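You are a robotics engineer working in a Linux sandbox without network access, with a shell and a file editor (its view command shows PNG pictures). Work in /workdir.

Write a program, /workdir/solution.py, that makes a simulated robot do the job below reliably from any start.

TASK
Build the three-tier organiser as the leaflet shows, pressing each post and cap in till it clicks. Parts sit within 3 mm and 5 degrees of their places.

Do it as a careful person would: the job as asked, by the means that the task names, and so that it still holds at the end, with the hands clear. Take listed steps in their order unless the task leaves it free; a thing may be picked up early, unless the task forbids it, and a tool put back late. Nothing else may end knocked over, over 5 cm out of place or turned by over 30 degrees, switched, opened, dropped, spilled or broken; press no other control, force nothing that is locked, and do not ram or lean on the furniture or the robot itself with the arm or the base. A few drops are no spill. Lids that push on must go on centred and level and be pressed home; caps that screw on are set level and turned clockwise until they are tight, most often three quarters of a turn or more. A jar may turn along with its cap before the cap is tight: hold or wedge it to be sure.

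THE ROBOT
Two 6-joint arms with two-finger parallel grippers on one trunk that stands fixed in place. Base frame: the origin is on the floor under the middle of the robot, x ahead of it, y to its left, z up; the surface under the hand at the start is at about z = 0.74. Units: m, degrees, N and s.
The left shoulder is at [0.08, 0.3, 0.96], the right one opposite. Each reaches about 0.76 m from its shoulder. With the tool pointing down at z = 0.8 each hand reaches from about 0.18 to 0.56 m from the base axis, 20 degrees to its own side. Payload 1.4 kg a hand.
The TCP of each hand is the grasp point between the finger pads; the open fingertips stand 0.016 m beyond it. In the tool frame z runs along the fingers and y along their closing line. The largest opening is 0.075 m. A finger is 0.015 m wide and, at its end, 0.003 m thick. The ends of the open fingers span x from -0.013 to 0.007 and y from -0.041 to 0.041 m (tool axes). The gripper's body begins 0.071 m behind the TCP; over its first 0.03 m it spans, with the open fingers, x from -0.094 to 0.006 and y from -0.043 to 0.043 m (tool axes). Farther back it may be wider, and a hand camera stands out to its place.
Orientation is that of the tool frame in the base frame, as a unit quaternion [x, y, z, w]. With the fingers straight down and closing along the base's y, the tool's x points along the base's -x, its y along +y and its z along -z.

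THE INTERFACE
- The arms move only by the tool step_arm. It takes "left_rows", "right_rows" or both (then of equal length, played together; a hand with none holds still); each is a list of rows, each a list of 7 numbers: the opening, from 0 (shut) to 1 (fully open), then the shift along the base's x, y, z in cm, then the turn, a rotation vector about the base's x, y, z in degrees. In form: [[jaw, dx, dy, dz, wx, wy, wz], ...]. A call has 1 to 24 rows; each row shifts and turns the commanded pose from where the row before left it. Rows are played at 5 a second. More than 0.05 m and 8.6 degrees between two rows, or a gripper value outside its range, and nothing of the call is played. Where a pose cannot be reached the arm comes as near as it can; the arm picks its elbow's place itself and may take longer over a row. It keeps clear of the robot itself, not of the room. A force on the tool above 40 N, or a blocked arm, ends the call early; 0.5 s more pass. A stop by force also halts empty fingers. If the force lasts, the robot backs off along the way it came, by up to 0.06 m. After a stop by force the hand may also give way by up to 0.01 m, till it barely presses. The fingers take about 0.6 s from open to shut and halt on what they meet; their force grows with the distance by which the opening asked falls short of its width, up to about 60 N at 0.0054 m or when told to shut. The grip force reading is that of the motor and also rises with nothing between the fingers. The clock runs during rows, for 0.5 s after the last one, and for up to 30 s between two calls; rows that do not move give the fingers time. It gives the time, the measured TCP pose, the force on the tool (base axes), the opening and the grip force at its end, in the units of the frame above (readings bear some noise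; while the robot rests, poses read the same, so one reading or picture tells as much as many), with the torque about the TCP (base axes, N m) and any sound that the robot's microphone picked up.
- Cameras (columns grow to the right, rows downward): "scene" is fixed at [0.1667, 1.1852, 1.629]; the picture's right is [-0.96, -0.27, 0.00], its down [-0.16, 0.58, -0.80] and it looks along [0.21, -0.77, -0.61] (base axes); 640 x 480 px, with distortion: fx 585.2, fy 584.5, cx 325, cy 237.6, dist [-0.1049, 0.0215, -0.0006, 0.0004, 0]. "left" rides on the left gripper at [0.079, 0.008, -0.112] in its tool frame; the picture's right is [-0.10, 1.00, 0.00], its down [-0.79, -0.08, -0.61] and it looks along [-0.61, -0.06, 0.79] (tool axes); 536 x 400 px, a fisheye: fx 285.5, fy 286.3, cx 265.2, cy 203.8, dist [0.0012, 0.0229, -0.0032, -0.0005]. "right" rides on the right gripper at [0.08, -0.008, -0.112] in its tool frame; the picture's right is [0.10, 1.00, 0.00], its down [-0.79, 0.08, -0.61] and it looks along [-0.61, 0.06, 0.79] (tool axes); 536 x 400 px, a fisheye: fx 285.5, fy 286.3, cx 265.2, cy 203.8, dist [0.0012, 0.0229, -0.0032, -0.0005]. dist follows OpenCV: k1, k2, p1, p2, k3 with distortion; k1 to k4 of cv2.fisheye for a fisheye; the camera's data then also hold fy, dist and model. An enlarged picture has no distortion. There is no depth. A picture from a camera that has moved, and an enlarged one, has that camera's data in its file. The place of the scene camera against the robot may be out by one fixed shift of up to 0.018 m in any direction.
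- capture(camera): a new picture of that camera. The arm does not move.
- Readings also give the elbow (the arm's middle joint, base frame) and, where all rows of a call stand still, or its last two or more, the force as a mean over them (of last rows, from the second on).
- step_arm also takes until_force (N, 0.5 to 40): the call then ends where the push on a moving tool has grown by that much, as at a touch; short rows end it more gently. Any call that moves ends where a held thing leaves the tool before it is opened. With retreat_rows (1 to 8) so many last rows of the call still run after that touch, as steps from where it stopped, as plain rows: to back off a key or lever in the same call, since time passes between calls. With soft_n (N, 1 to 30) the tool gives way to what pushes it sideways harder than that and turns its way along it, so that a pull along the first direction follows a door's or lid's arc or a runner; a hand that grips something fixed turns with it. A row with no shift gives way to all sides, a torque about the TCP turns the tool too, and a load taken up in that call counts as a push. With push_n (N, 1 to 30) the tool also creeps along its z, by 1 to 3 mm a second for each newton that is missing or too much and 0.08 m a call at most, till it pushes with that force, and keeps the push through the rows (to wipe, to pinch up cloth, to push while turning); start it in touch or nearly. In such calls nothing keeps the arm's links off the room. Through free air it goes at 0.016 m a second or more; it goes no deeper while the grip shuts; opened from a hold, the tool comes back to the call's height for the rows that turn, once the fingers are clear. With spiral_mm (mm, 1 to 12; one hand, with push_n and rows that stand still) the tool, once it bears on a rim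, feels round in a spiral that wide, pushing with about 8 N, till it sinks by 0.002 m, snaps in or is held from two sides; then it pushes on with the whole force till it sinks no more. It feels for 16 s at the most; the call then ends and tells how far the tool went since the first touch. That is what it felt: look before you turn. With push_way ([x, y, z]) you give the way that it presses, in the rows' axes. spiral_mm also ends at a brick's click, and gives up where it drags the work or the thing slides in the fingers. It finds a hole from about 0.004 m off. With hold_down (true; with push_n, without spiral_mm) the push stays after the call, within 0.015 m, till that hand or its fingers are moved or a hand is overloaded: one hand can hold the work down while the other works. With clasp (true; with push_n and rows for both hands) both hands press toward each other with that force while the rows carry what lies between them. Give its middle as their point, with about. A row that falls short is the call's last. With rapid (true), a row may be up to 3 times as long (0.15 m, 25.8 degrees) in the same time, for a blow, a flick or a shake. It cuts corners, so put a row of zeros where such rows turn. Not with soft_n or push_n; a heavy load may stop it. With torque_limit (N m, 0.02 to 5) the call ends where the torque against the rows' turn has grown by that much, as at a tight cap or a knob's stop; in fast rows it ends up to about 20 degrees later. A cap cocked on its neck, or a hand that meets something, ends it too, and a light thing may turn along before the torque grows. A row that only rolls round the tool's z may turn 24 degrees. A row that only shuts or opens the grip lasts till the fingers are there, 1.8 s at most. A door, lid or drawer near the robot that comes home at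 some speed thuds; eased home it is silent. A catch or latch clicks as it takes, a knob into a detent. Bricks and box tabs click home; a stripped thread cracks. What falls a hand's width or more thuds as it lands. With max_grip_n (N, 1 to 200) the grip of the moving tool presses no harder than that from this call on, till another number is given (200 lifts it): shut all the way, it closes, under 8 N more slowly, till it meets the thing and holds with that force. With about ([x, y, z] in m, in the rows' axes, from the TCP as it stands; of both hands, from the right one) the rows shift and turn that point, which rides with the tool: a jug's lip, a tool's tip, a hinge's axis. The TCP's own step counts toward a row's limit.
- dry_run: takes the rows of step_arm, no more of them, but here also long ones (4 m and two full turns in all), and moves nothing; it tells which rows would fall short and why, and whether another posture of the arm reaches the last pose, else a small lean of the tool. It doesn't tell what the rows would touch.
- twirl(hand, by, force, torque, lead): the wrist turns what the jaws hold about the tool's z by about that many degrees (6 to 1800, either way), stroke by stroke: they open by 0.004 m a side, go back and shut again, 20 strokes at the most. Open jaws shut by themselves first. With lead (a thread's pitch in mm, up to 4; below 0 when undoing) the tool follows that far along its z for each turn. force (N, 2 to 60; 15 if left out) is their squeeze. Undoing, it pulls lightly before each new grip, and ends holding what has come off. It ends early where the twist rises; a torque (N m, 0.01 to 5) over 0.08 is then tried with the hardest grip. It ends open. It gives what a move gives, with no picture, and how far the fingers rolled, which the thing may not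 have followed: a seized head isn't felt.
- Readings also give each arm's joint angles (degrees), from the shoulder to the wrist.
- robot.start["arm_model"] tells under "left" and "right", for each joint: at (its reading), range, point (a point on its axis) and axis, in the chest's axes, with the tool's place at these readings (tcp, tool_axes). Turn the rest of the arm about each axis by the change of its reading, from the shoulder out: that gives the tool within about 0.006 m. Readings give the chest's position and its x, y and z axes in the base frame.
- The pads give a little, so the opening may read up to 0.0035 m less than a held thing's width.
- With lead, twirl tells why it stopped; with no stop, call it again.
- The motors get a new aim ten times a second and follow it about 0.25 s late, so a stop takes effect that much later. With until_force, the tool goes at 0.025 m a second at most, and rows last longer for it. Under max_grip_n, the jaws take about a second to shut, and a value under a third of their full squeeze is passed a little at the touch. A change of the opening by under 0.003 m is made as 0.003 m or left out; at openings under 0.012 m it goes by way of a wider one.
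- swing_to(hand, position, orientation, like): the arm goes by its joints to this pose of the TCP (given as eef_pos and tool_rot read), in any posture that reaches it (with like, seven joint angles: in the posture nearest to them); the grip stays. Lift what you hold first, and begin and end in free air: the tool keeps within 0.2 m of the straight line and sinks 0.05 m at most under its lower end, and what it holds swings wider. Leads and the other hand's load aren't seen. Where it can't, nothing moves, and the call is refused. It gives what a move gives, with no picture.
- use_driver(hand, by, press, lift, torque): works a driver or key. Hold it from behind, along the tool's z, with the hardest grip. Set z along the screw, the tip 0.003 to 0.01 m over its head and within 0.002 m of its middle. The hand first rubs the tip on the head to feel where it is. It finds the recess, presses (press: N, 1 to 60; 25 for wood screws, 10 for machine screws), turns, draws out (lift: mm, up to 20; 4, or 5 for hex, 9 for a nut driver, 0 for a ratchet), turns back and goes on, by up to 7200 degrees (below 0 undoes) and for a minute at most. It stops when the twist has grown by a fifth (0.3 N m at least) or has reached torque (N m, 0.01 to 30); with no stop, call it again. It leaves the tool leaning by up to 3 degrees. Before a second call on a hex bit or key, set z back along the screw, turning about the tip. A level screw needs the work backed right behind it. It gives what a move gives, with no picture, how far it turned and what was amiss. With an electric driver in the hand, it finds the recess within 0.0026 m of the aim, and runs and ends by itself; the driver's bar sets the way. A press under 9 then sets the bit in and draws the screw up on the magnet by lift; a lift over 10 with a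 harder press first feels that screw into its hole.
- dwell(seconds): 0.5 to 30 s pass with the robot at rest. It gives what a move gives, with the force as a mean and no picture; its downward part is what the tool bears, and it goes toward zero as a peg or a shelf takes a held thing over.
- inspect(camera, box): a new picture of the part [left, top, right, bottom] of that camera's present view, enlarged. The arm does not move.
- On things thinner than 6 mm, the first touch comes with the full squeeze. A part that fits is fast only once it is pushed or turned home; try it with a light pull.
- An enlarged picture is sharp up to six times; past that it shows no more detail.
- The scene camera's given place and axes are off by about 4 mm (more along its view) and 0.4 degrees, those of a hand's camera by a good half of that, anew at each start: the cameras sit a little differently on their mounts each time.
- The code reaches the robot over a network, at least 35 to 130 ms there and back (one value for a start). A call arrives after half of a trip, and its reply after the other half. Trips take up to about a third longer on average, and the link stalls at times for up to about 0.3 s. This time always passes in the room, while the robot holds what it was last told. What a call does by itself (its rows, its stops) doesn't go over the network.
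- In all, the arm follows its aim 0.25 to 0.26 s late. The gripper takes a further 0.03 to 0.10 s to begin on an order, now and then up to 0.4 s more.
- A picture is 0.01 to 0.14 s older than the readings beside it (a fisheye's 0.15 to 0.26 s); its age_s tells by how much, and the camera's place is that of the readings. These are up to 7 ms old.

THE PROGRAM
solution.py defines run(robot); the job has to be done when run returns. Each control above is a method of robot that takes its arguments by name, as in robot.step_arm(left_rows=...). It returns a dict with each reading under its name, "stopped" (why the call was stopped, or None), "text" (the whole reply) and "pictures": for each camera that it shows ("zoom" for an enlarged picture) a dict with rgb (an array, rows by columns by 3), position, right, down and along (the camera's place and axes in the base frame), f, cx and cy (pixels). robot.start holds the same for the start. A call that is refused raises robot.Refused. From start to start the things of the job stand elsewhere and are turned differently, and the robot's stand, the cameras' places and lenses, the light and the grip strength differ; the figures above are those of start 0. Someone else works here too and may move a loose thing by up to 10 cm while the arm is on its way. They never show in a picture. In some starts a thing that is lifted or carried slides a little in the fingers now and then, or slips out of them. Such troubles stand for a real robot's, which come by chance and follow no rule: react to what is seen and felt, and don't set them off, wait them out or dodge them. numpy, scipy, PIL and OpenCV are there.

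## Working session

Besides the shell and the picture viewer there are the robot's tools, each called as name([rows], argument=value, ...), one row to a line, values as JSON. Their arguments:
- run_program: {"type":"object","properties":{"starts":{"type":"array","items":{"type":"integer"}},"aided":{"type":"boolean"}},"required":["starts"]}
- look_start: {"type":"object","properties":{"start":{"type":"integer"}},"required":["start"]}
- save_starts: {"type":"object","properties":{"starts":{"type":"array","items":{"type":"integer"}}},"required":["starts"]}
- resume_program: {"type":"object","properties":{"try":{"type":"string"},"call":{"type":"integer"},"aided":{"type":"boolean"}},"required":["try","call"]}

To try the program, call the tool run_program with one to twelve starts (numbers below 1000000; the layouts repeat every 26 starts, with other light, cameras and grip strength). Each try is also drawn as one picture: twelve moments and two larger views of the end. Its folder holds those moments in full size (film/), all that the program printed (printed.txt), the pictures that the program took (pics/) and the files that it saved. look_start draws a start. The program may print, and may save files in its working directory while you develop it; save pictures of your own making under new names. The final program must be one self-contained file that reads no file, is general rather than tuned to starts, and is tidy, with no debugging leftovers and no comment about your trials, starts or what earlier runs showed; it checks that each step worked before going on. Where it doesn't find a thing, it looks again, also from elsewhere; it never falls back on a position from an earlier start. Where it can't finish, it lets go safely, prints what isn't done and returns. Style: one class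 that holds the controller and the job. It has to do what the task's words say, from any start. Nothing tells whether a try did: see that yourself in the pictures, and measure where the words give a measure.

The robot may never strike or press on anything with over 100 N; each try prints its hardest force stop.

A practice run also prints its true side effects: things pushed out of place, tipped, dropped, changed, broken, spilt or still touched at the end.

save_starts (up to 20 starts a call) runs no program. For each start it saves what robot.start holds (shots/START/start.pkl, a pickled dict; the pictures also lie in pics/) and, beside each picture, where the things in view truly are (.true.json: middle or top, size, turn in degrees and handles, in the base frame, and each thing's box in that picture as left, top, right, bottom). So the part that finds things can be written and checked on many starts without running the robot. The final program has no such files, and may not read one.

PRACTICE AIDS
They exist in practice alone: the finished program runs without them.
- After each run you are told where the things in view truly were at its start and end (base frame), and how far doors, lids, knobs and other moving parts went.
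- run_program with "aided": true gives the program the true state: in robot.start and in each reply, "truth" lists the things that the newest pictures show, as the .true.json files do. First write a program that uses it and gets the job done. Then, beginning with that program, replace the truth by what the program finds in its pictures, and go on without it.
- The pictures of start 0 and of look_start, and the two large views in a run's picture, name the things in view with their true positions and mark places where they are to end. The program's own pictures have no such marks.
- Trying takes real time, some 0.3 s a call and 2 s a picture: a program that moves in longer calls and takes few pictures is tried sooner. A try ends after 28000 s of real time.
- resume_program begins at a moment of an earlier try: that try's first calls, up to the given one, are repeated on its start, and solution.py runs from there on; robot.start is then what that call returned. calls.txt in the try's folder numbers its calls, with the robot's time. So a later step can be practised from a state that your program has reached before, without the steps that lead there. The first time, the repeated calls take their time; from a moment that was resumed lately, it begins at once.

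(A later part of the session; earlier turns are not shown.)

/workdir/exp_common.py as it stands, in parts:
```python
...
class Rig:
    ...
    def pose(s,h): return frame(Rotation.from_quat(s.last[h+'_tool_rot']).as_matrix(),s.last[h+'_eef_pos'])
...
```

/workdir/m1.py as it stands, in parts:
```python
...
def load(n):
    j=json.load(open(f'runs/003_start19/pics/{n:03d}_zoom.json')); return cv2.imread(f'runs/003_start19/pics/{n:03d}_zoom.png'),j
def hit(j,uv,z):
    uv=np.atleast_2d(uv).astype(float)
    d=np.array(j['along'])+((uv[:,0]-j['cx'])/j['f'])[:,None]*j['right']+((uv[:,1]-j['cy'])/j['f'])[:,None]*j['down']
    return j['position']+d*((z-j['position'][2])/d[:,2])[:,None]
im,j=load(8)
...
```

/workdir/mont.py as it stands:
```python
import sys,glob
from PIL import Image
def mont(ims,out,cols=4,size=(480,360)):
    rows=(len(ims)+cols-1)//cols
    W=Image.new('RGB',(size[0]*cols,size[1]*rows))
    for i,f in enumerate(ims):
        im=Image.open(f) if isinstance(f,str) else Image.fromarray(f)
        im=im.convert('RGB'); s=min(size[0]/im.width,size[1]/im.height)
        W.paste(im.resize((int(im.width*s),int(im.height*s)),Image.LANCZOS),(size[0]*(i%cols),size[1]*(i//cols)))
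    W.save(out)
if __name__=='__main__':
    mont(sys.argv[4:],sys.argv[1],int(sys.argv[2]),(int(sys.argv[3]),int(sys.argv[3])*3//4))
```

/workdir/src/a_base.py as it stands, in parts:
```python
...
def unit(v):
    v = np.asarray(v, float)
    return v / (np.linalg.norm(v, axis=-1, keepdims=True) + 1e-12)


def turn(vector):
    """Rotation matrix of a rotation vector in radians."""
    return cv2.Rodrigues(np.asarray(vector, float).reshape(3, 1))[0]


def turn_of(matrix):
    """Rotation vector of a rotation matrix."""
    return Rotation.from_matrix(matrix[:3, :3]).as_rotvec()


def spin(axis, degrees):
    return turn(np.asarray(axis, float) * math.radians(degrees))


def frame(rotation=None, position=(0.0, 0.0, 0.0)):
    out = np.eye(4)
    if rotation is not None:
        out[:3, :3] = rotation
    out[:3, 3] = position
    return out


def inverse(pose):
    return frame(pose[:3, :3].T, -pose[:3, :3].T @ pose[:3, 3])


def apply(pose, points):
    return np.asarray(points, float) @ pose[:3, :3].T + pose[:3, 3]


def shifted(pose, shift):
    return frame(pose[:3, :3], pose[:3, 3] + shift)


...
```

View /workdir/pics/m.png

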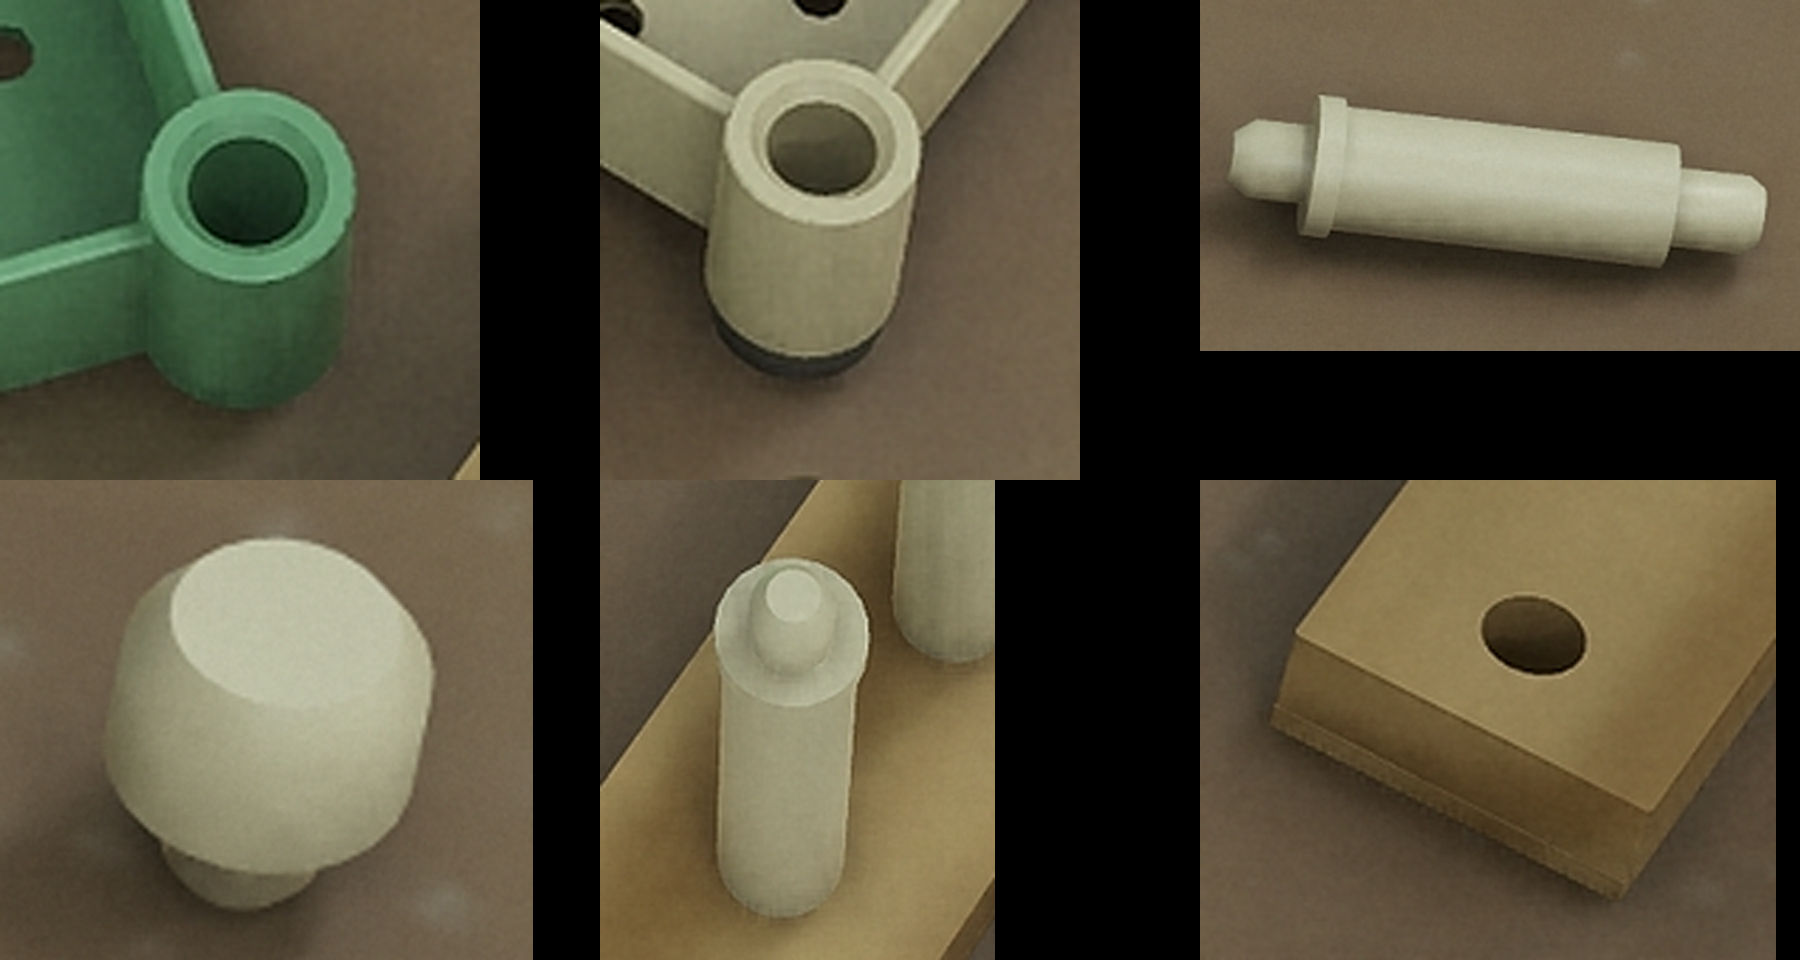

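```bash
cd /workdir; cat > src/b_shapes.py <<'E'


# ---------------------------------------------------------------- shapes of the parts

PEG, PEG_RADIUS, BODY_RADIUS, KNOB_RADIUS = 0.014, 0.006, 0.009, 0.0115
TOP_PEG, COLLAR = 0.012, 0.004
POST_LENGTH = {"long": 0.106, "short": 0.081}
CAP_PEG, CAP_LENGTH = 0.012, 0.027
TRAY_HEIGHT, WALL_HEIGHT, WALL, FLOOR, FOOT = 0.030, 0.026, 0.003, 0.003, 0.008
SOCKETS = np.array([[0.087, 0.054, 0], [-0.087, 0.054, 0], [-0.087, -0.054, 0], [0.087, -0.054, 0]])
WALLS = (0.087, 0.054)
BORE, MOUTH, MOUTH_DEPTH, PERFORATION = 0.0064, 0.0083, 0.002, 0.003
HOLDER_SIZE, HOLDER_HOLE = np.array([0.28, 0.056, 0.021]), 0.0069
HOLDER_HOLES = np.array([[0.048 * (i - 2.5), 0.0, HOLDER_SIZE[2]] for i in range(6)])


class Shape:
    """A rigid thing made of upright cylinders and boxes, with the edges that a camera sees on it.

    A crease is a sample of an edge between two faces: point, tangent, the two faces' normals, weight.
    A flank is a cone's side, whose outline depends on the viewpoint: x, y, z0, r0, z1, r1.
    """

    def __init__(self):
        self.cylinders, self.boxes = np.zeros((0, 5)), np.zeros((0, 6))
        self.creases, self.flanks = np.zeros((0, 13)), np.zeros((0, 6))

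    def add_creases(self, points, tangents, first, second, weight):
        columns = [np.broadcast_to(v, points.shape) for v in (points, tangents, first, second)]
        self.creases = np.vstack([self.creases, np.column_stack(columns + [np.full(len(points), weight)])])

    def add_ring(self, centre, radius, first, second, count, weight=1.0):
        """A circular edge; its faces' normals are given as (outward, upward)."""
        a = (np.arange(count) + 0.5) * 2 * math.pi / count
        out = np.column_stack([np.cos(a), np.sin(a), 0 * a])
        self.add_creases(centre + radius * out, np.cross(Z, out), first[0] * out + first[1] * Z,
                         second[0] * out + second[1] * Z, weight)

    def add_line(self, a, b, first, second, weight=1.0):
        a, b = np.asarray(a, float), np.asarray(b, float)
        share = np.linspace(0.03, 0.97, max(3, int(np.linalg.norm(b - a) / 0.004)))[:, None]
        self.add_creases(a + share * (b - a), unit(b - a), first, second, weight)

    def add_turned(self, profile, centre=(0.0, 0.0, 0.0), count=32):
        """A solid of revolution; the profile lists (z, radius) from below, from the axis to the axis."""
        centre = np.asarray(centre, float)
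        normals = [unit([b[0] - a[0], a[1] - b[1]]) for a, b in zip(profile, profile[1:])]
        for (z, r), before, after in zip(profile[1:], normals, normals[1:]):
            convex = before[0] * after[1] - before[1] * after[0] > 0
            self.add_ring(centre + z * Z, r, before, after, count if r > 0.007 else count * 2 // 3,
                          1.0 if convex else 0.3)
        for (z0, r0), (z1, r1) in zip(profile, profile[1:]):
            if z1 > z0:
                z0, z1 = z0 + centre[2], z1 + centre[2]
                self.flanks = np.vstack([self.flanks, [*centre[:2], z0, r0, z1, r1]])
                self.cylinders = np.vstack([self.cylinders, [*centre[:2], z0, z1, min(r0, r1)]])

    def add_box(self, low, high):
        self.boxes = np.vstack([self.boxes, np.r_[low, high]])

    def joined(self, other, shift):
        out = Shape()
        x, y, z = shift
        out.cylinders = np.vstack([self.cylinders, other.cylinders + [x, y, z, z, 0]])
        out.boxes = np.vstack([self.boxes, other.boxes + [x, y, z, x, y, z]])
        out.flanks = np.vstack([self.flanks, other.flanks + [x, y, z, 0, z, 0]])
        out.creases = np.vstack([self.creases, other.creases + np.r_[x, y, z, np.zeros(10)]])
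        return out

    def hides(self, eye, points, grow=-0.0003):
        """Which lines of sight from the eye to the points pass through the solid."""
        ray = points - eye
        ray = np.where(np.abs(ray) < 1e-9, 1e-9, ray)[:, None, :]
        hidden = np.zeros(len(points), bool)
        if len(self.boxes):
            a, b = (self.boxes[:, :3] - grow - eye) / ray, (self.boxes[:, 3:] + grow - eye) / ray
            enter, leave = np.minimum(a, b).max(2), np.maximum(a, b).min(2)
            hidden |= (np.maximum(enter, 0) < np.minimum(leave, 1)).any(1)
        if len(self.cylinders):
            c = self.cylinders
            off = eye[:2] - c[:, :2]
            square, mixed = (ray[..., :2] ** 2).sum(2), (ray[..., :2] * off).sum(2)
            root = np.sqrt(np.maximum(mixed ** 2 - square * ((off ** 2).sum(1) - (c[:, 4] + grow) ** 2), 0))
            a, b = (c[:, 2] - grow - eye[2]) / ray[..., 2], (c[:, 3] + grow - eye[2]) / ray[..., 2]
            enter = np.maximum((-mixed - root) / square, np.minimum(a, b))
            leave = np.minimum((-mixed + root) / square, np.maximum(a, b))
            hidden |= (np.maximum(enter, 0) < np.minimum(leave, 1)).any(1)
        return hidden

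    def edges(self, eye):
        """Visible edge samples: points, tangents, outward directions (zero on inner edges), weights."""
        c = self.creases
        sight = unit(eye - c[:, :3])
        first, second = (c[:, 6:9] * sight).sum(1), (c[:, 9:12] * sight).sum(1)
        outline = first * second < 0
        outward = (c[:, 6:9] + c[:, 9:12]) * outline[:, None]
        seen = np.maximum(first, second) > 0.05
        rows = [np.column_stack([c[:, :6], outward, c[:, 12] * np.where(outline, 1.0, 0.4)])[seen]]
        for x, y, z0, r0, z1, r1 in self.flanks:
            off = eye - [x, y, z0]
            cosine = (r0 + off[2] * (r1 - r0) / (z1 - z0)) / (math.hypot(off[0], off[1]) + 1e-9)
            if abs(cosine) < 0.98:
                count = max(1, int((z1 - z0) / 0.0015))
                share = ((np.arange(count) + 0.5) / count)[:, None]
                for sign in (-1, 1):
                    angle = math.atan2(off[1], off[0]) + sign * math.acos(cosine)
                    out = np.array([math.cos(angle), math.sin(angle), 0])
                    a, b = [x, y, z0] + r0 * out, [x, y, z1] + r1 * out
                    rows.append(np.column_stack([a + share * (b - a),
                                                 np.tile(np.r_[unit(b - a), out, 1.0], (count, 1))]))
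        rows = np.vstack(rows)
        rows = rows[~self.hides(eye, rows[:, :3])]
        return rows[:, :3], rows[:, 3:6], rows[:, 6:9], rows[:, 9]

    def gap(self, points):
        """Signed distance of points from the solid."""
        p = points[:, None, :]
        best = np.full(len(points), 1.0)
        if len(self.boxes):
            d = np.maximum(self.boxes[:, :3] - p, p - self.boxes[:, 3:])
            best = np.minimum(best, (np.linalg.norm(np.maximum(d, 0), axis=2) + np.minimum(d.max(2), 0)).min(1))
        if len(self.cylinders):
            c = self.cylinders
            radial = np.hypot(p[..., 0] - c[:, 0], p[..., 1] - c[:, 1]) - c[:, 4]
            axial = np.maximum(c[:, 2] - p[..., 2], p[..., 2] - c[:, 3])
            d = np.hypot(np.maximum(radial, 0), np.maximum(axial, 0)) + np.minimum(np.maximum(radial, axial), 0)
            best = np.minimum(best, d.min(1))
        return best


def post_shape(length):
    """A post, with its origin at the tip of its lower peg."""
    seat = length - TOP_PEG
    shape = Shape()
    shape.add_turned([(0, 0), (0, 0.0045), (0.0015, PEG_RADIUS), (PEG, PEG_RADIUS), (PEG, BODY_RADIUS),
                      (seat - COLLAR, BODY_RADIUS), (seat - COLLAR, 0.011), (seat, 0.011), (seat, PEG_RADIUS),
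                      (length - 0.004, PEG_RADIUS), (length, 0.0037), (length, 0)])
    return shape


def cap_shape():
    """A cap, with its origin at the tip of its peg."""
    shape = Shape()
    shape.add_turned([(0, 0), (0, 0.0045), (0.0015, PEG_RADIUS), (CAP_PEG, PEG_RADIUS), (CAP_PEG, KNOB_RADIUS),
                      (0.022, KNOB_RADIUS), (CAP_LENGTH, 0.008), (CAP_LENGTH, 0)])
    return shape


def tray_shape(feet):
    """A tray, with its origin in the middle of its underside."""
    shape = Shape()
    for socket in SOCKETS:
        shape.add_turned([(0, 0), (0, KNOB_RADIUS), (TRAY_HEIGHT, KNOB_RADIUS), (TRAY_HEIGHT, 0)], socket)
        shape.cylinders[-1, 3] -= MOUTH_DEPTH
        shape.add_ring(socket + TRAY_HEIGHT * Z, MOUTH, (0, 1), (-0.7, 0.7), 24, 0.5)
        shape.add_ring(socket + (TRAY_HEIGHT - MOUTH_DEPTH) * Z, BORE, (-0.7, 0.7), (-1, 0), 24, 1.5)
        if feet:
            shape.cylinders = np.vstack([shape.cylinders, [*socket[:2], -FOOT, 0, 0.0105]])
    shape.add_box([-WALLS[0], -WALLS[1], 0], [WALLS[0], WALLS[1], FLOOR])
    for out, along, reach, half in ((X, Y, WALLS[0], WALLS[1]), (Y, X, WALLS[1], WALLS[0])):
        for out in (out, -out):
            a, b = out * reach - along * (half - 0.012), out * reach + along * (half - 0.012)
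            corners = np.array([a - out * WALL / 2, b + out * WALL / 2 + WALL_HEIGHT * Z])
            shape.add_box(corners.min(0), corners.max(0))
            for face, z, normal in ((out, WALL_HEIGHT, Z), (-out, WALL_HEIGHT, Z), (out, 0, -Z)):
                shift = face * WALL / 2 + z * Z
                shape.add_line(a + shift, b + shift, face, normal, 0.6)
    for i in range(-4, 5):
        for j in range(-2, 3):
            if abs(i) + abs(j) < 6:
                shape.add_ring(np.array([0.018 * i, 0.018 * j, FLOOR]), PERFORATION, (0, 1), (-1, 0), 10)
    return shape


def holder_shape():
    """A post holder, with its origin in the middle of its underside."""
    shape = Shape()
    half = HOLDER_SIZE / 2
    shape.add_box([-half[0], -half[1], 0], [half[0], half[1], HOLDER_SIZE[2]])
    for out, along in ((X, Y), (-X, Y), (Y, X), (-Y, X)):
        for z, normal, weight in ((HOLDER_SIZE[2], Z, 0.6), (0, -Z, 0.2)):
            middle = out * half + z * Z
            shape.add_line(middle - along * half, middle + along * half, out, normal, weight)
    for hole in HOLDER_HOLES:
        shape.add_ring(hole, HOLDER_HOLE, (0, 1), (-1, 0), 24, 1.5)
    return shape


SHAPES = {"cream": tray_shape(True), "green": tray_shape(False), "blue": tray_shape(False),
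          "long": post_shape(POST_LENGTH["long"]), "short": post_shape(POST_LENGTH["short"]),
          "cap": cap_shape(), "holder": holder_shape()}
E
cat > src/c_vision.py <<'E'


# ---------------------------------------------------------------- pictures and fitting

class View:
    """A picture with its camera; points and rays are in the camera's frame."""

    def __init__(self, picture):
        self.rgb = np.asarray(picture["rgb"])[..., :3].astype(np.float32)
        self.height, self.width = self.rgb.shape[:2]
        axes = np.column_stack([picture["right"], picture["down"], picture["along"]])
        self.pose = frame(Rotation.from_matrix(axes).as_matrix(), picture["position"])
        self.focal = np.array([picture["f"], picture.get("fy", picture["f"])], float)
        self.centre = np.array([picture["cx"], picture["cy"]], float)
        self.model = picture.get("model")
        self.dist = np.asarray(picture.get("dist", ()), float)
        self.tone = cv2.GaussianBlur(np.log(self.rgb + 30.0), (0, 0), 0.7)
        self.usable = np.ones((self.height, self.width), np.uint8)

    def project(self, points):
        p = np.asarray(points, float).reshape(-1, 3)
        if self.model == "fisheye":
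            r = np.hypot(p[:, 0], p[:, 1]) + 1e-12
            t = np.minimum(np.arctan2(r, p[:, 2]), 1.6)
            k = self.dist
            s = t * t
            xy = p[:, :2] * (t * (1 + s * (k[0] + s * (k[1] + s * (k[2] + s * k[3])))) / r)[:, None]
        else:
            xy = p[:, :2] / np.maximum(p[:, 2:], 1e-3)
            if len(self.dist):
                k1, k2, p1, p2, k3 = self.dist
                x, y = xy.T
                s = np.minimum(x * x + y * y, 1.5)
                radial = 1 + s * (k1 + s * (k2 + s * k3))
                xy = np.column_stack([x * radial + 2 * p1 * x * y + p2 * (s + 2 * x * x),
                                      y * radial + 2 * p2 * x * y + p1 * (s + 2 * y * y)])
        return xy * self.focal + self.centre

    def rays(self, pixels):
        xy = (np.asarray(pixels, float).reshape(-1, 2) - self.centre) / self.focal
        if self.model == "fisheye":
            bent = np.hypot(xy[:, 0], xy[:, 1]) + 1e-12
            t, k = bent.copy(), self.dist
            for _ in range(6):
                s = t * t
                t = bent / (1 + s * (k[0] + s * (k[1] + s * (k[2] + s * k[3]))))
            return np.column_stack([xy * (np.sin(t) / bent)[:, None], np.cos(t)])
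        if len(self.dist):
            xy = cv2.undistortPoints(xy[:, None], np.eye(3), self.dist)[:, 0]
        return unit(np.column_stack([xy, np.ones(len(xy))]))

    def shows(self, pixels, border=2):
        """Which pixels lie in the usable part of the picture."""
        u, v = np.round(pixels).astype(int).T
        inside = (u >= border) & (v >= border) & (u < self.width - border) & (v < self.height - border)
        return inside & (self.usable[np.clip(v, 0, self.height - 1), np.clip(u, 0, self.width - 1)] > 0)

    def outline(self, shape, pose, others=()):
        """The shape's edge samples that this picture shows: points, pixels, normals, sides, weights."""
        points, tangents, outward, weights = shape.edges(inverse(pose)[:3, 3])
        points, tangents, outward = apply(pose, points), tangents @ pose[:3, :3].T, outward @ pose[:3, :3].T
        pixels = self.project(points)
        keep = self.shows(pixels) & (points[:, 2] > 0.01)
        for other, place in others:
            into = inverse(place)
            keep[keep] = ~other.hides(into[:3, 3], apply(into, points[keep]), 0.0007)
        points, pixels = points[keep], pixels[keep]
        along = self.project(points + 1e-4 * tangents[keep]) - pixels
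        normals = unit(along[:, ::-1] * [1, -1])
        sides = np.sign(((self.project(points + 1e-4 * outward[keep]) - pixels) * normals).sum(1))
        return points, pixels, normals, sides, weights[keep]

    def steps(self, pixels, normals, sides, reach, tint):
        """The strongest colour steps along each normal: offsets in pixels, and strengths."""
        pitch = max(1.0, reach / 12.0)
        count = int(math.ceil(reach / pitch)) + 2
        offsets = np.arange(-count, count + 1) * pitch
        line = pixels[:, None] + offsets[None, :, None] * normals[:, None]
        across = normals[:, None, ::-1] * [1, -1] * pitch
        profile = sum(cv2.remap(self.tone, (line + k * across).astype(np.float32), None, cv2.INTER_LINEAR,
                                borderMode=cv2.BORDER_REPLICATE) for k in (-1, 0, 1)) / 3
        slope = profile[:, 2:] - profile[:, :-2]
        size = np.linalg.norm(slope, axis=2)
        a, b, c = size[:, :-2], size[:, 1:-1], size[:, 2:]
        strength = np.where((b >= a) & (b > c), b * b / (b * b + 0.08 ** 2), 0) * (0.5 + np.minimum(b, 0.5))
        if tint is not None:
            strength *= np.where((slope[:, 1:-1] @ tint) * sides[:, None] > 0, 0.25, 1.0)
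        exact = offsets[2:-2] + pitch * np.clip(0.5 * (a - c) / np.minimum(a - 2 * b + c, -1e-9), -0.5, 0.5)
        best = np.argsort(-strength, axis=1)[:, :4]
        return np.take_along_axis(exact, best, 1), np.take_along_axis(strength, best, 1)


TINTS = {"cream": np.array([0.1, 0.45, 0.45]), "green": np.array([-1.0, 1.0, 0.0]),
         "blue": np.array([-1.0, 0.0, 1.0]), "holder": np.array([1.0, 0.5, -0.7])}


def nudged(pose, change):
    """The pose shifted and turned along its own axes by a six-vector."""
    return pose @ frame(turn(change[3:]), change[:3])


def change_between(pose, other):
    step = inverse(pose) @ other
    return np.r_[step[:3, 3], turn_of(step)]


def spread(shift, degrees):
    """Information matrix for standard deviations along and about a thing's own axes."""
    sigma = np.r_[np.broadcast_to(shift, 3), np.radians(np.broadcast_to(degrees, 3))]
    return np.diag(1 / sigma ** 2)


class Fit:
    """A shape's pose in the camera's frame, found from its edges.

    score is the share of the expected edges that were found, count their summed weight, and
    information what they tell about the pose.
    """

    def __init__(self, views, shape, start, prior, reach, tint=None, others=(), expected=None):
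        expected = start if expected is None else expected
        self.pose, self.score, self.count, self.information = start, 0.0, 0.0, np.zeros((6, 6))
        distance = max(np.linalg.norm(start[:3, 3]), 0.08)
        finest = distance / max(v.focal[0] for v in views) * 2.5
        while True:
            found = [self.measure(v, shape, max(reach * v.focal[0] / distance, 2.5), tint, others) for v in views]
            found = [f for f in found if f is not None]
            if not found:
                self.score = self.count = 0.0
                return
            self.solve(*(np.concatenate(column) for column in zip(*found)), prior, expected)
            if reach <= finest:
                return
            reach = max(reach * 0.55, finest)

    def measure(self, view, shape, reach, tint, others):
        points, pixels, normals, sides, weights = view.outline(shape, self.pose, others)
        if len(points) < 6:
            return None
        offsets, strengths = view.steps(pixels, normals, sides, reach, tint)
        slope = np.column_stack([((view.project(points + 1e-5 * axis) - pixels) * normals).sum(1) * 1e5
                                 for axis in self.pose[:3, :3].T])
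        jacobian = np.column_stack([slope, np.cross(apply(inverse(self.pose), points), slope)])
        return jacobian, offsets, strengths, weights, np.full(len(points), reach)

    def solve(self, jacobian, offsets, strengths, weights, reach, prior, expected):
        """Weighs each sample's candidate edges by their distance, ever more narrowly."""
        change, drift = np.zeros(6), change_between(expected, self.pose)
        for narrow in (0.6, 0.5, 0.4, 0.3, 0.25, 0.2):
            sigma = np.maximum(reach * narrow, 0.6)
            misses = offsets - (jacobian @ change)[:, None]
            likely = strengths * np.exp(-0.5 * (misses / sigma[:, None]) ** 2)
            total = likely.sum(1)
            trust = weights * total / (total + 0.15)
            pull = (likely * offsets).sum(1) / (total + 1e-9)
            weighted = jacobian * (trust / sigma ** 2 / 4)[:, None]
            self.information = weighted.T @ jacobian
            change = np.linalg.solve(self.information + prior, weighted.T @ pull - prior @ drift)
        self.pose = nudged(self.pose, change)
        self.count = float(trust.sum())
        self.score = self.count / float(weights.sum())
E
cat > dev.py <<'E'
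import glob,pickle,json,time,sys,os
for _f in sorted(glob.glob('/workdir/src/*.py')): exec(compile(open(_f).read(),_f,'exec'))
from mont import mont
np.set_printoptions(precision=2,suppress=True,linewidth=170)
def draw(v,items,scale=1,img=None):
    im=cv2.resize(v.rgb.astype(np.uint8),None,fx=scale,fy=scale,interpolation=cv2.INTER_CUBIC) if img is None else img
    for it in items:
        _,px,n,s,w=v.outline(it[0],it[1],it[3] if len(it)>3 else ())
        for p in px: cv2.circle(im,tuple(np.round(((p+0.5)*scale-0.5)*16).astype(int)),10,it[2] if len(it)>2 else (255,0,0),-1,cv2.LINE_AA,4)
    return im
KIND={'small cream tray':'cream','small green tray':'green','small blue tray':'blue','long post':'long','short post':'short','post cap':'cap','post holder':'holder'}
def true_pose(t):
    k=KIND[t['name']]
    R=spin(Z,t['yaw'])@spin(Y,t['tilt'])
    off={'cream':0.011,'green':0.015,'blue':0.015,'long':0.053,'short':0.0405,'cap':0.0135,'holder':0.0105}[k]
    return k,frame(R,np.array(t['centre'])-R@Z*off)
def loadpic(f):
    j=json.load(open(f[:-4]+'.json')); j['rgb']=cv2.imread(f)[:,:,::-1]; return View(j)
E
cat > c1.py <<'E'
exec(open('dev.py').read())
L=pickle.load(open('runs/005_start19/log.pkl','rb'))
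TP={'small cream tray':frame(spin(Z,-90),[0.49,-0.07,0.748]),'small green tray':frame(spin(Z,54),[0.549,0.183,0.74]),'small blue tray':frame(spin(Z,-171),[0.699,-0.27,0.74])}
ims=[];out=[]
for l in L[1::2]:
    v=View(l['pic']);k=KIND[l['tag']];P0=inverse(v.pose)@TP[l['tag']];best=None;t=time.time()
    for dx in (0,-.04,.04,-.08,.08):
      for dy in (0,-.04,.04,-.08,.08):
        if best and best.score>0.6: continue
        f=Fit([v],SHAPES[k],frame(turn([dx,dy,0]))@P0,spread(0.03,6),0.010,TINTS[k])
        if best is None or f.score>best.score: best=f
    cam=TP[l['tag']]@inverse(best.pose)
    h=l['cam'];T=frame(Rotation.from_quat(l['read'][h+'_tool_rot']).as_matrix(),l['read'][h+'_eef_pos'])
    Tt=cam@inverse(v.pose)@T
    print(h,k,'%.2f %.1fs'%(best.score,time.time()-t),'dTCP',(Tt[:3,3]-T[:3,3])*1000,'rot tool',np.degrees(turn_of(T[:3,:3].T@Tt[:3,:3])),np.array(l['read'][h+'_joint angles']))
    ims.append(draw(v,[(SHAPES[k],best.pose)]));out.append(dict(l=l,pose=best.pose,score=best.score,true=Tt,read=T,k=k))
pickle.dump(out,open('c1.pkl','wb'))
mont(ims[::8],'pics/m.png',3,(536,536))
E
python3 c1.py
```

```text
left green 0.74 0.3s dTCP [3.98 2.62 1.2 ] rot tool [ 1.86 -1.35 -2.56] [ 5.7 25.2  0.  87.5 51.1 86.9 91.2]
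left green 0.74 0.0s dTCP [-2.8  -5.81 -1.51] rot tool [-2.15 -0.35 -2.82] [ 18.3  47.8   0.   50.9  73.2  88.9 -58.2]
left green 0.71 0.2s dTCP [ 5.36 -1.5   0.86] rot tool [ 0.34 -1.83 -2.05] [ 0.7 39.1  0.  76.  51.1 76.5 51.5]
left green 0.75 0.1s dTCP [3.11 3.22 4.74] rot tool [ 1.81 -0.7  -2.27] [  3.5  -2.8   0.  130.3  18.2  81.9 101.3]
left green 0.74 0.3s dTCP [ 5.85 -1.54  2.6 ] rot tool [ 0.49 -2.05 -2.61] [ 7.1 24.5  0.  86.4 48.1 85.4 51.5]
left green 0.72 0.0s dTCP [-4.5  -3.71  1.36] rot tool [-2.15  0.91 -2.53] [ 14.9  19.8   0.  106.   31.7  83.5 -84.4]
left green 0.72 0.2s dTCP [-0.64 -8.94  0.22] rot tool [-2.19 -0.95 -2.2 ] [ 10.6  34.5   0.   64.   67.8  81.8 -37.6]
left green 0.73 0.0s dTCP [-2.14 -6.93 -3.9 ] rot tool [-1.82 -0.63 -2.72] [ 19.7  60.3   0.   32.1  82.8  90.6 -54.1]
left green 0.39 0.6s dTCP [-19.1  -15.79  -3.43] rot tool [-2.98 -2.48 -2.55] [ 14.8  38.9   0.   49.   82.1  88.5 -54.6]
left green 0.68 0.2s dTCP [ 0.45 -8.11  3.95] rot tool [-1.83 -1.48 -1.93] [  7.2   8.3   0.  115.4  24.2  78.3 -20.5]
left green 0.37 0.5s dTCP [16.06 24.36  5.56] rot tool [-2.08 -0.53 -2.76] [ 19.3 -17.8   0.  139.4  17.9  93.3 -56.9]
left green 0.67 0.1s dTCP [4.34 0.33 5.44] rot tool [ 1.23 -0.61 -3.64] [ 40.2   9.3   0.  121.5  25.1 130.9 110.6]
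left cream 0.75 0.0s dTCP [-4.67 -6.14 -5.08] rot tool [-1.75 -0.47 -2.73] [ 53.2  56.6   0.   41.   67.6 105.7 -44.8]
left cream 0.76 0.0s dTCP [-6.37 -6.33 -0.01] rot tool [-2.12  0.07 -1.25] [ 26.3  -1.3   0.  124.6  19.7  68.6 -76.3]
left cream 0.73 0.2s dTCP [ 1.8  -7.1   2.42] rot tool [-0.87 -1.81 -1.58] [28.1 12.2  0.  96.9 40.4 72.4  6.2]
left cream 0.74 0.2s dTCP [-1.8  -6.64  3.29] rot tool [-1.71 -1.34 -1.54] [ 28.9   2.6   0.  123.2  14.2  72.1 -19.9]
left cream 0.73 0.0s dTCP [ 2.15 -0.04 -6.51] rot tool [ 1.25 -0.26 -0.79] [10.5 38.3  0.  73.7 58.1 50.7 92.9]
left cream 0.37 0.5s dTCP [ -2.53 -16.06 -10.11] rot tool [-2.29 -3.16 -1.41] [ 53.4  51.9   0.   38.9  73.6 112.5  45.3]
left cream 0.74 0.2s dTCP [-5.42 -8.49 -1.2 ] rot tool [-1.84 -0.79 -1.82] [ 43.1  26.4   0.   88.   38.6  88.5 -41. ]
left cream 0.75 0.0s dTCP [-1.87 -8.45  1.84] rot tool [-1.34 -1.28 -1.2 ] [ 26.8  23.4   0.   97.2  29.4  65.9 -13.1]
left cream 0.73 0.2s dTCP [ 0.12 -9.73 -0.02] rot tool [-0.46 -1.72 -2.53] [ 56.4  20.4   0.   96.8  33.9 113.5  27.9]
left cream 0.73 0.0s dTCP [-3.22 -8.6  -0.89] rot tool [-1.66 -1.2  -1.32] [ 29.4  43.7   0.   58.1  58.6  67.7 -24.8]
left cream 0.38 0.5s dTCP [ -2.55 -24.54  -0.89] rot tool [ 0.7  -1.48 -2.77] [ 68.1  51.5   0.   40.6  80.4 128.2  45.5]
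left cream 0.76 0.0s dTCP [-5.17 -7.28  1.81] rot tool [-1.9  -0.38 -0.96] [ 18.9   4.7   0.  122.8  17.8  57.4 -56.8]
right cream 0.66 0.0s dTCP [ 5.17 -2.54 -1.88] rot tool [-0.83  0.42  3.38] [19.5 45.6  0.  51.9 75.8 84.8 68.1]
right cream 0.69 0.0s dTCP [-1.85 -4.35 -4.72] rot tool [ 0.81 -0.46  3.48] [ 26.3  22.1   0.   78.7  66.8  84.4 -93.1]
right cream 0.72 0.0s dTCP [-1.91  0.28 -2.49] rot tool [ 0.65 -0.32  2.79] [  3.2  13.    0.   97.2  56.9  58.7 -93.8]
right cream 0.69 0.0s dTCP [ 5.8  -0.63 -0.78] rot tool [-0.78  0.77  3.5 ] [31.8 21.3  0.  74.1 68.5 96.4 66.2]
right cream 0.74 0.0s dTCP [ 0.97 -1.98 -4.15] rot tool [-0.62 -0.8   3.59] [ 33.5  31.6   0.   56.   81.2  94.3 -38.6]
right cream 0.75 0.0s dTCP [3.6  0.51 2.17] rot tool [-0.92 -0.09  2.66] [ -1.5  12.4   0.  127.6   9.6  51.2  33. ]
right cream 0.65 0.0s dTCP [ 4.4  -7.46 -4.08] rot tool [-1.07  1.79  3.01] [ 4.6 37.   0.  75.7 63.8 63.5 98.8]
right cream 0.70 0.0s dTCP [ 2.51  0.5  -3.59] rot tool [-0.99  0.26  3.72] [ 46.3  30.1   0.   81.4  54.7 115.2  18.3]
right cream 0.70 0.0s dTCP [ 5.1  -0.56 -0.18] rot tool [-0.81  0.61  3.08] [16.9 17.5  0.  93.9 49.2 80.1 62.2]
right cream 0.73 0.0s dTCP [ 0.95  0.53 -1.89] rot tool [-0.48 -0.58  3.62] [ 43.5   0.9   0.  130.7  12.5 105.6 -36.2]
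right cream 0.72 0.0s dTCP [-0.78 -1.69 -3.38] rot tool [-0.08 -0.74  3.55] [ 43.4  25.3   0.   96.1  41.9 104.7 -69.9]
right cream 0.72 0.0s dTCP [ 1.43 -2.17 -5.33] rot tool [-1.05 -0.58  3.68] [ 56.   36.8   0.   61.2  80.  119.3 -39.9]
right blue 0.70 0.0s dTCP [ 0.43 -3.27 -4.65] rot tool [-1.23 -0.92  3.11] [ 21.8  41.3   0.   57.9  57.1 118.4  -1. ]
right blue 0.69 0.0s dTCP [ 0.73 -2.89 -4.86] rot tool [-0.88 -0.96  3.04] [ 11.5  40.1   0.   59.8  54.5 102.5 -12. ]
right blue 0.70 0.0s dTCP [ 1.85 -6.14  0.51] rot tool [-0.78  1.6   3.06] [ 11.1  41.5   0.   63.9  49.1 110.  105.4]
right blue 0.68 0.0s dTCP [ 2.51 -1.93 -1.92] rot tool [-1.13 -0.58  2.5 ] [-11.7  42.4   0.   53.5  59.2  67.8  11.1]
right blue 0.72 0.0s dTCP [ 2.42 -3.74 -1.67] rot tool [-1.26  0.46  2.17] [-22.6  58.3   0.   36.7  69.3  51.9  63.8]
right blue 0.66 0.0s dTCP [ 3.01 -5.2  -2.8 ] rot tool [-1.43 -0.17  3.37] [ 21.5  25.3   0.   93.1  28.5 119.2  25.8]
right blue 0.69 0.0s dTCP [ 3.23 -5.13  0.77] rot tool [-1.51  0.73  2.91] [ 10.5  11.7   0.  111.9  14.8 104.1  65.7]
right blue 0.68 0.0s dTCP [ 1.42 -0.46 -0.6 ] rot tool [-0.58 -0.77  2.49] [-13.   34.4   0.   78.8  35.3  61.6 -20.2]
right blue 0.73 0.0s dTCP [ 2.62 -8.16 -0.21] rot tool [-1.54  0.75  2.86] [-6.8 48.2  0.  58.6 45.5 78.8 69.5]
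right blue 0.68 0.0s dTCP [ 1.19 -3.31 -3.9 ] rot tool [-0.23 -1.11  3.15] [  9.1  15.9   0.  102.9  23.3  97.  -38.4]
right blue 0.71 0.0s dTCP [-3.08 -9.26 -4.53] rot tool [ 1.2  -0.39  3.6 ] [  20.1   56.7    0.    46.9   60.9  116.5 -108.5]
right blue 0.69 0.0s dTCP [ 0.58 -3.13 -4.98] rot tool [ 0.53 -0.94  3.03] [ 18.2  20.7   0.  113.5   5.4 111.1 -76.2]
```

View /workdir/pics/m.png

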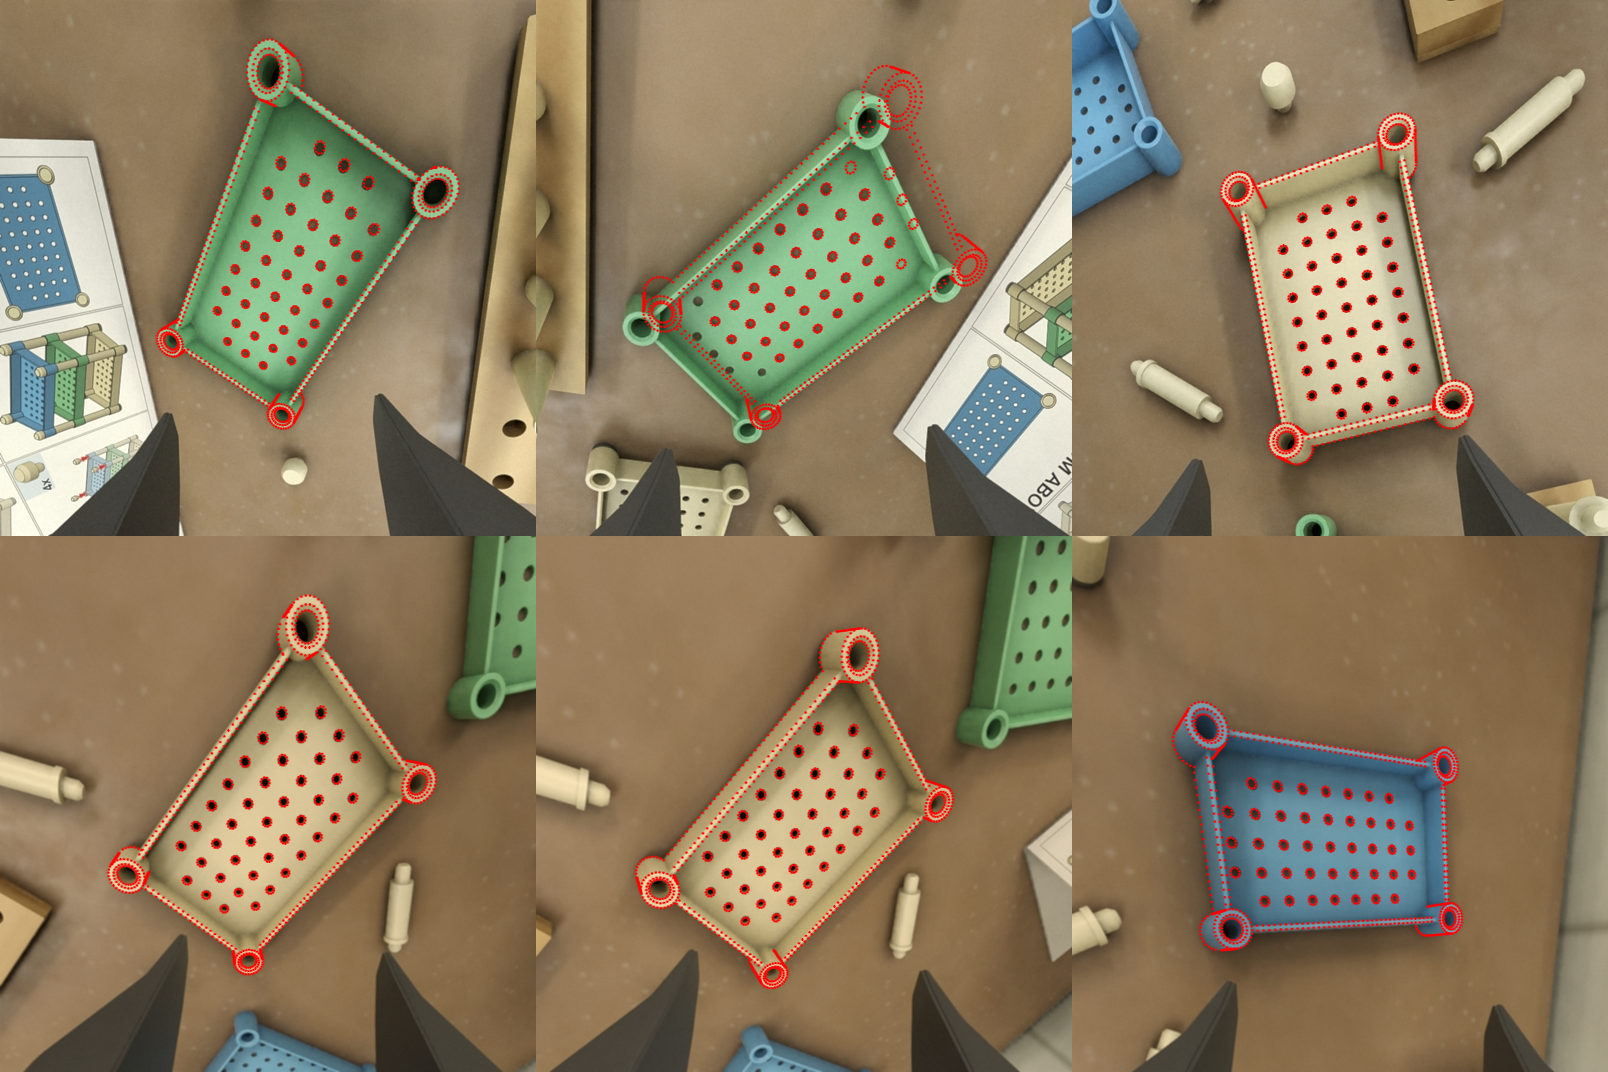

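```bash
cd /workdir; cat > c2.py <<'E'
exec(open('dev.py').read())
O=[o for o in pickle.load(open('c1.pkl','rb')) if o['score']>0.6]
items=[(View(o['l']['pic']),o['k'],o['pose']) for o in O[::3]]
for n,k,P in ((7,'cream',frame(spin(Z,-90),[0.49,-0.07,0.748])),(8,'green',frame(spin(Z,54),[0.549,0.183,0.74]))):
    v=loadpic(f'runs/003_start19/pics/{n:03d}_zoom.png')
    fs=[Fit([v],SHAPES[k],inverse(v.pose)@shifted(P,[a,b,0]),spread(0.02,1),0.008,TINTS[k]) for a in (-.01,0,.01) for b in (-.01,0,.01)]
    f=max(fs,key=lambda f:f.score);print(f.score,(v.pose@f.pose)[:3,3]*1000);items+=[(v,k,f.pose)]*3
par=dict(sx=.087,sy=.054,wx=.087,wy=.054,KNOB_RADIUS=.0115,WALL_HEIGHT=.026,WALL=.003,FLOOR=.003,BORE=.0064,MOUTH=.0083,MOUTH_DEPTH=.002,PERFORATION=.003)
def ev(p):
    globals().update(p); globals()['WALLS']=(p['wx'],p['wy']); globals()['SOCKETS']=np.array([[1,1,0],[-1,1,0],[-1,-1,0],[1,-1,0]])*[p['sx'],p['sy'],0]
    S={'cream':tray_shape(True)};S['green']=S['blue']=tray_shape(False)
    return np.mean([Fit([v],S[k],P,spread(0.03,6),0.001,TINTS[k]).score for v,k,P in items])
best=ev(par)
for step in (0.0008,0.0004,0.0002,0.0001):
  for rep in range(2):
    for k in par:
        for s in (step,-step):
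            while True:
                q=dict(par);q[k]+=s;e=ev(q)
                if e>best+1e-4: best=e;par=q
                else: break
  print(round(best,3),{k:round(v*1000,2) for k,v in par.items()})
E
time python3 c2.py
```

```text
0.7389118686212077 [477.29 -60.54 757.37]
0.6312575134809145 [537.48 187.68 744.86]
0.762 {'sx': 87.8, 'sy': 54.8, 'wx': 87.8, 'wy': 54.8, 'KNOB_RADIUS': 11.5, 'WALL_HEIGHT': 25.2, 'WALL': 3.0, 'FLOOR': 2.2, 'BORE': 6.4, 'MOUTH': 8.3, 'MOUTH_DEPTH': 2.0, 'PERFORATION': 3.0}
0.764 {'sx': 87.8, 'sy': 54.8, 'wx': 87.8, 'wy': 54.8, 'KNOB_RADIUS': 11.5, 'WALL_HEIGHT': 25.6, 'WALL': 3.0, 'FLOOR': 2.6, 'BORE': 6.4, 'MOUTH': 8.3, 'MOUTH_DEPTH': 2.0, 'PERFORATION': 3.0}
0.766 {'sx': 87.8, 'sy': 54.8, 'wx': 87.8, 'wy': 54.8, 'KNOB_RADIUS': 11.5, 'WALL_HEIGHT': 25.6, 'WALL': 2.8, 'FLOOR': 2.6, 'BORE': 6.4, 'MOUTH': 8.3, 'MOUTH_DEPTH': 2.0, 'PERFORATION': 3.0}
0.766 {'sx': 87.8, 'sy': 54.8, 'wx': 87.8, 'wy': 54.8, 'KNOB_RADIUS': 11.5, 'WALL_HEIGHT': 25.6, 'WALL': 2.8, 'FLOOR': 2.6, 'BORE': 6.3, 'MOUTH': 8.3, 'MOUTH_DEPTH': 2.0, 'PERFORATION': 3.0}
real	0m24.490s
user	0m24.346s
sys	0m0.178s
```

```bash
cd /workdir; sed -i 's/^SOCKETS = .*/SOCKETS = np.array([[0.087, 0.054, 0], [-0.087, 0.054, 0], [-0.087, -0.054, 0], [0.087, -0.054, 0]])\nGRID = (0.0178, 0.0178)/; s/np.array(\[0.018 \* i, 0.018 \* j, FLOOR\])/np.array([GRID[0] * i, GRID[1] * j, FLOOR])/' src/b_shapes.py
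sed -i 's/^par=dict(sx=.087,sy=.054,/par=dict(gx=.0178,gy=.0178,/; s/\[p\[.sx.\],p\[.sy.\],0\]/[.0985-p["KNOB_RADIUS"],.0655-p["KNOB_RADIUS"],0]; globals()["GRID"]=(p["gx"],p["gy"])/; s/for step in (0.0008,0.0004,0.0002,0.0001)/for step in (0.0004,0.0002,0.0001,0.00005,0.00002)/' c2.py; python3 c2.py
```

```text
0.7692568119560456 [477.21 -60.38 757.68]
0.6848764974476246 [537.17 187.95 745.45]
0.743 {'gx': 17.8, 'gy': 17.8, 'wx': 87.0, 'wy': 54.0, 'KNOB_RADIUS': 11.5, 'WALL_HEIGHT': 25.6, 'WALL': 3.0, 'FLOOR': 3.0, 'BORE': 6.4, 'MOUTH': 8.3, 'MOUTH_DEPTH': 2.0, 'PERFORATION': 3.0}
0.762 {'gx': 17.8, 'gy': 17.8, 'wx': 87.2, 'wy': 54.2, 'KNOB_RADIUS': 11.3, 'WALL_HEIGHT': 25.6, 'WALL': 2.8, 'FLOOR': 2.8, 'BORE': 6.2, 'MOUTH': 8.3, 'MOUTH_DEPTH': 2.0, 'PERFORATION': 3.0}
0.763 {'gx': 17.8, 'gy': 17.8, 'wx': 87.1, 'wy': 54.2, 'KNOB_RADIUS': 11.3, 'WALL_HEIGHT': 25.5, 'WALL': 2.8, 'FLOOR': 2.8, 'BORE': 6.3, 'MOUTH': 8.3, 'MOUTH_DEPTH': 2.0, 'PERFORATION': 3.0}
0.764 {'gx': 17.8, 'gy': 17.8, 'wx': 87.1, 'wy': 54.25, 'KNOB_RADIUS': 11.3, 'WALL_HEIGHT': 25.5, 'WALL': 2.8, 'FLOOR': 2.8, 'BORE': 6.3, 'MOUTH': 8.3, 'MOUTH_DEPTH': 2.0, 'PERFORATION': 3.0}
0.764 {'gx': 17.82, 'gy': 17.8, 'wx': 87.1, 'wy': 54.25, 'KNOB_RADIUS': 11.3, 'WALL_HEIGHT': 25.5, 'WALL': 2.8, 'FLOOR': 2.8, 'BORE': 6.3, 'MOUTH': 8.3, 'MOUTH_DEPTH': 2.0, 'PERFORATION': 3.0}
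```

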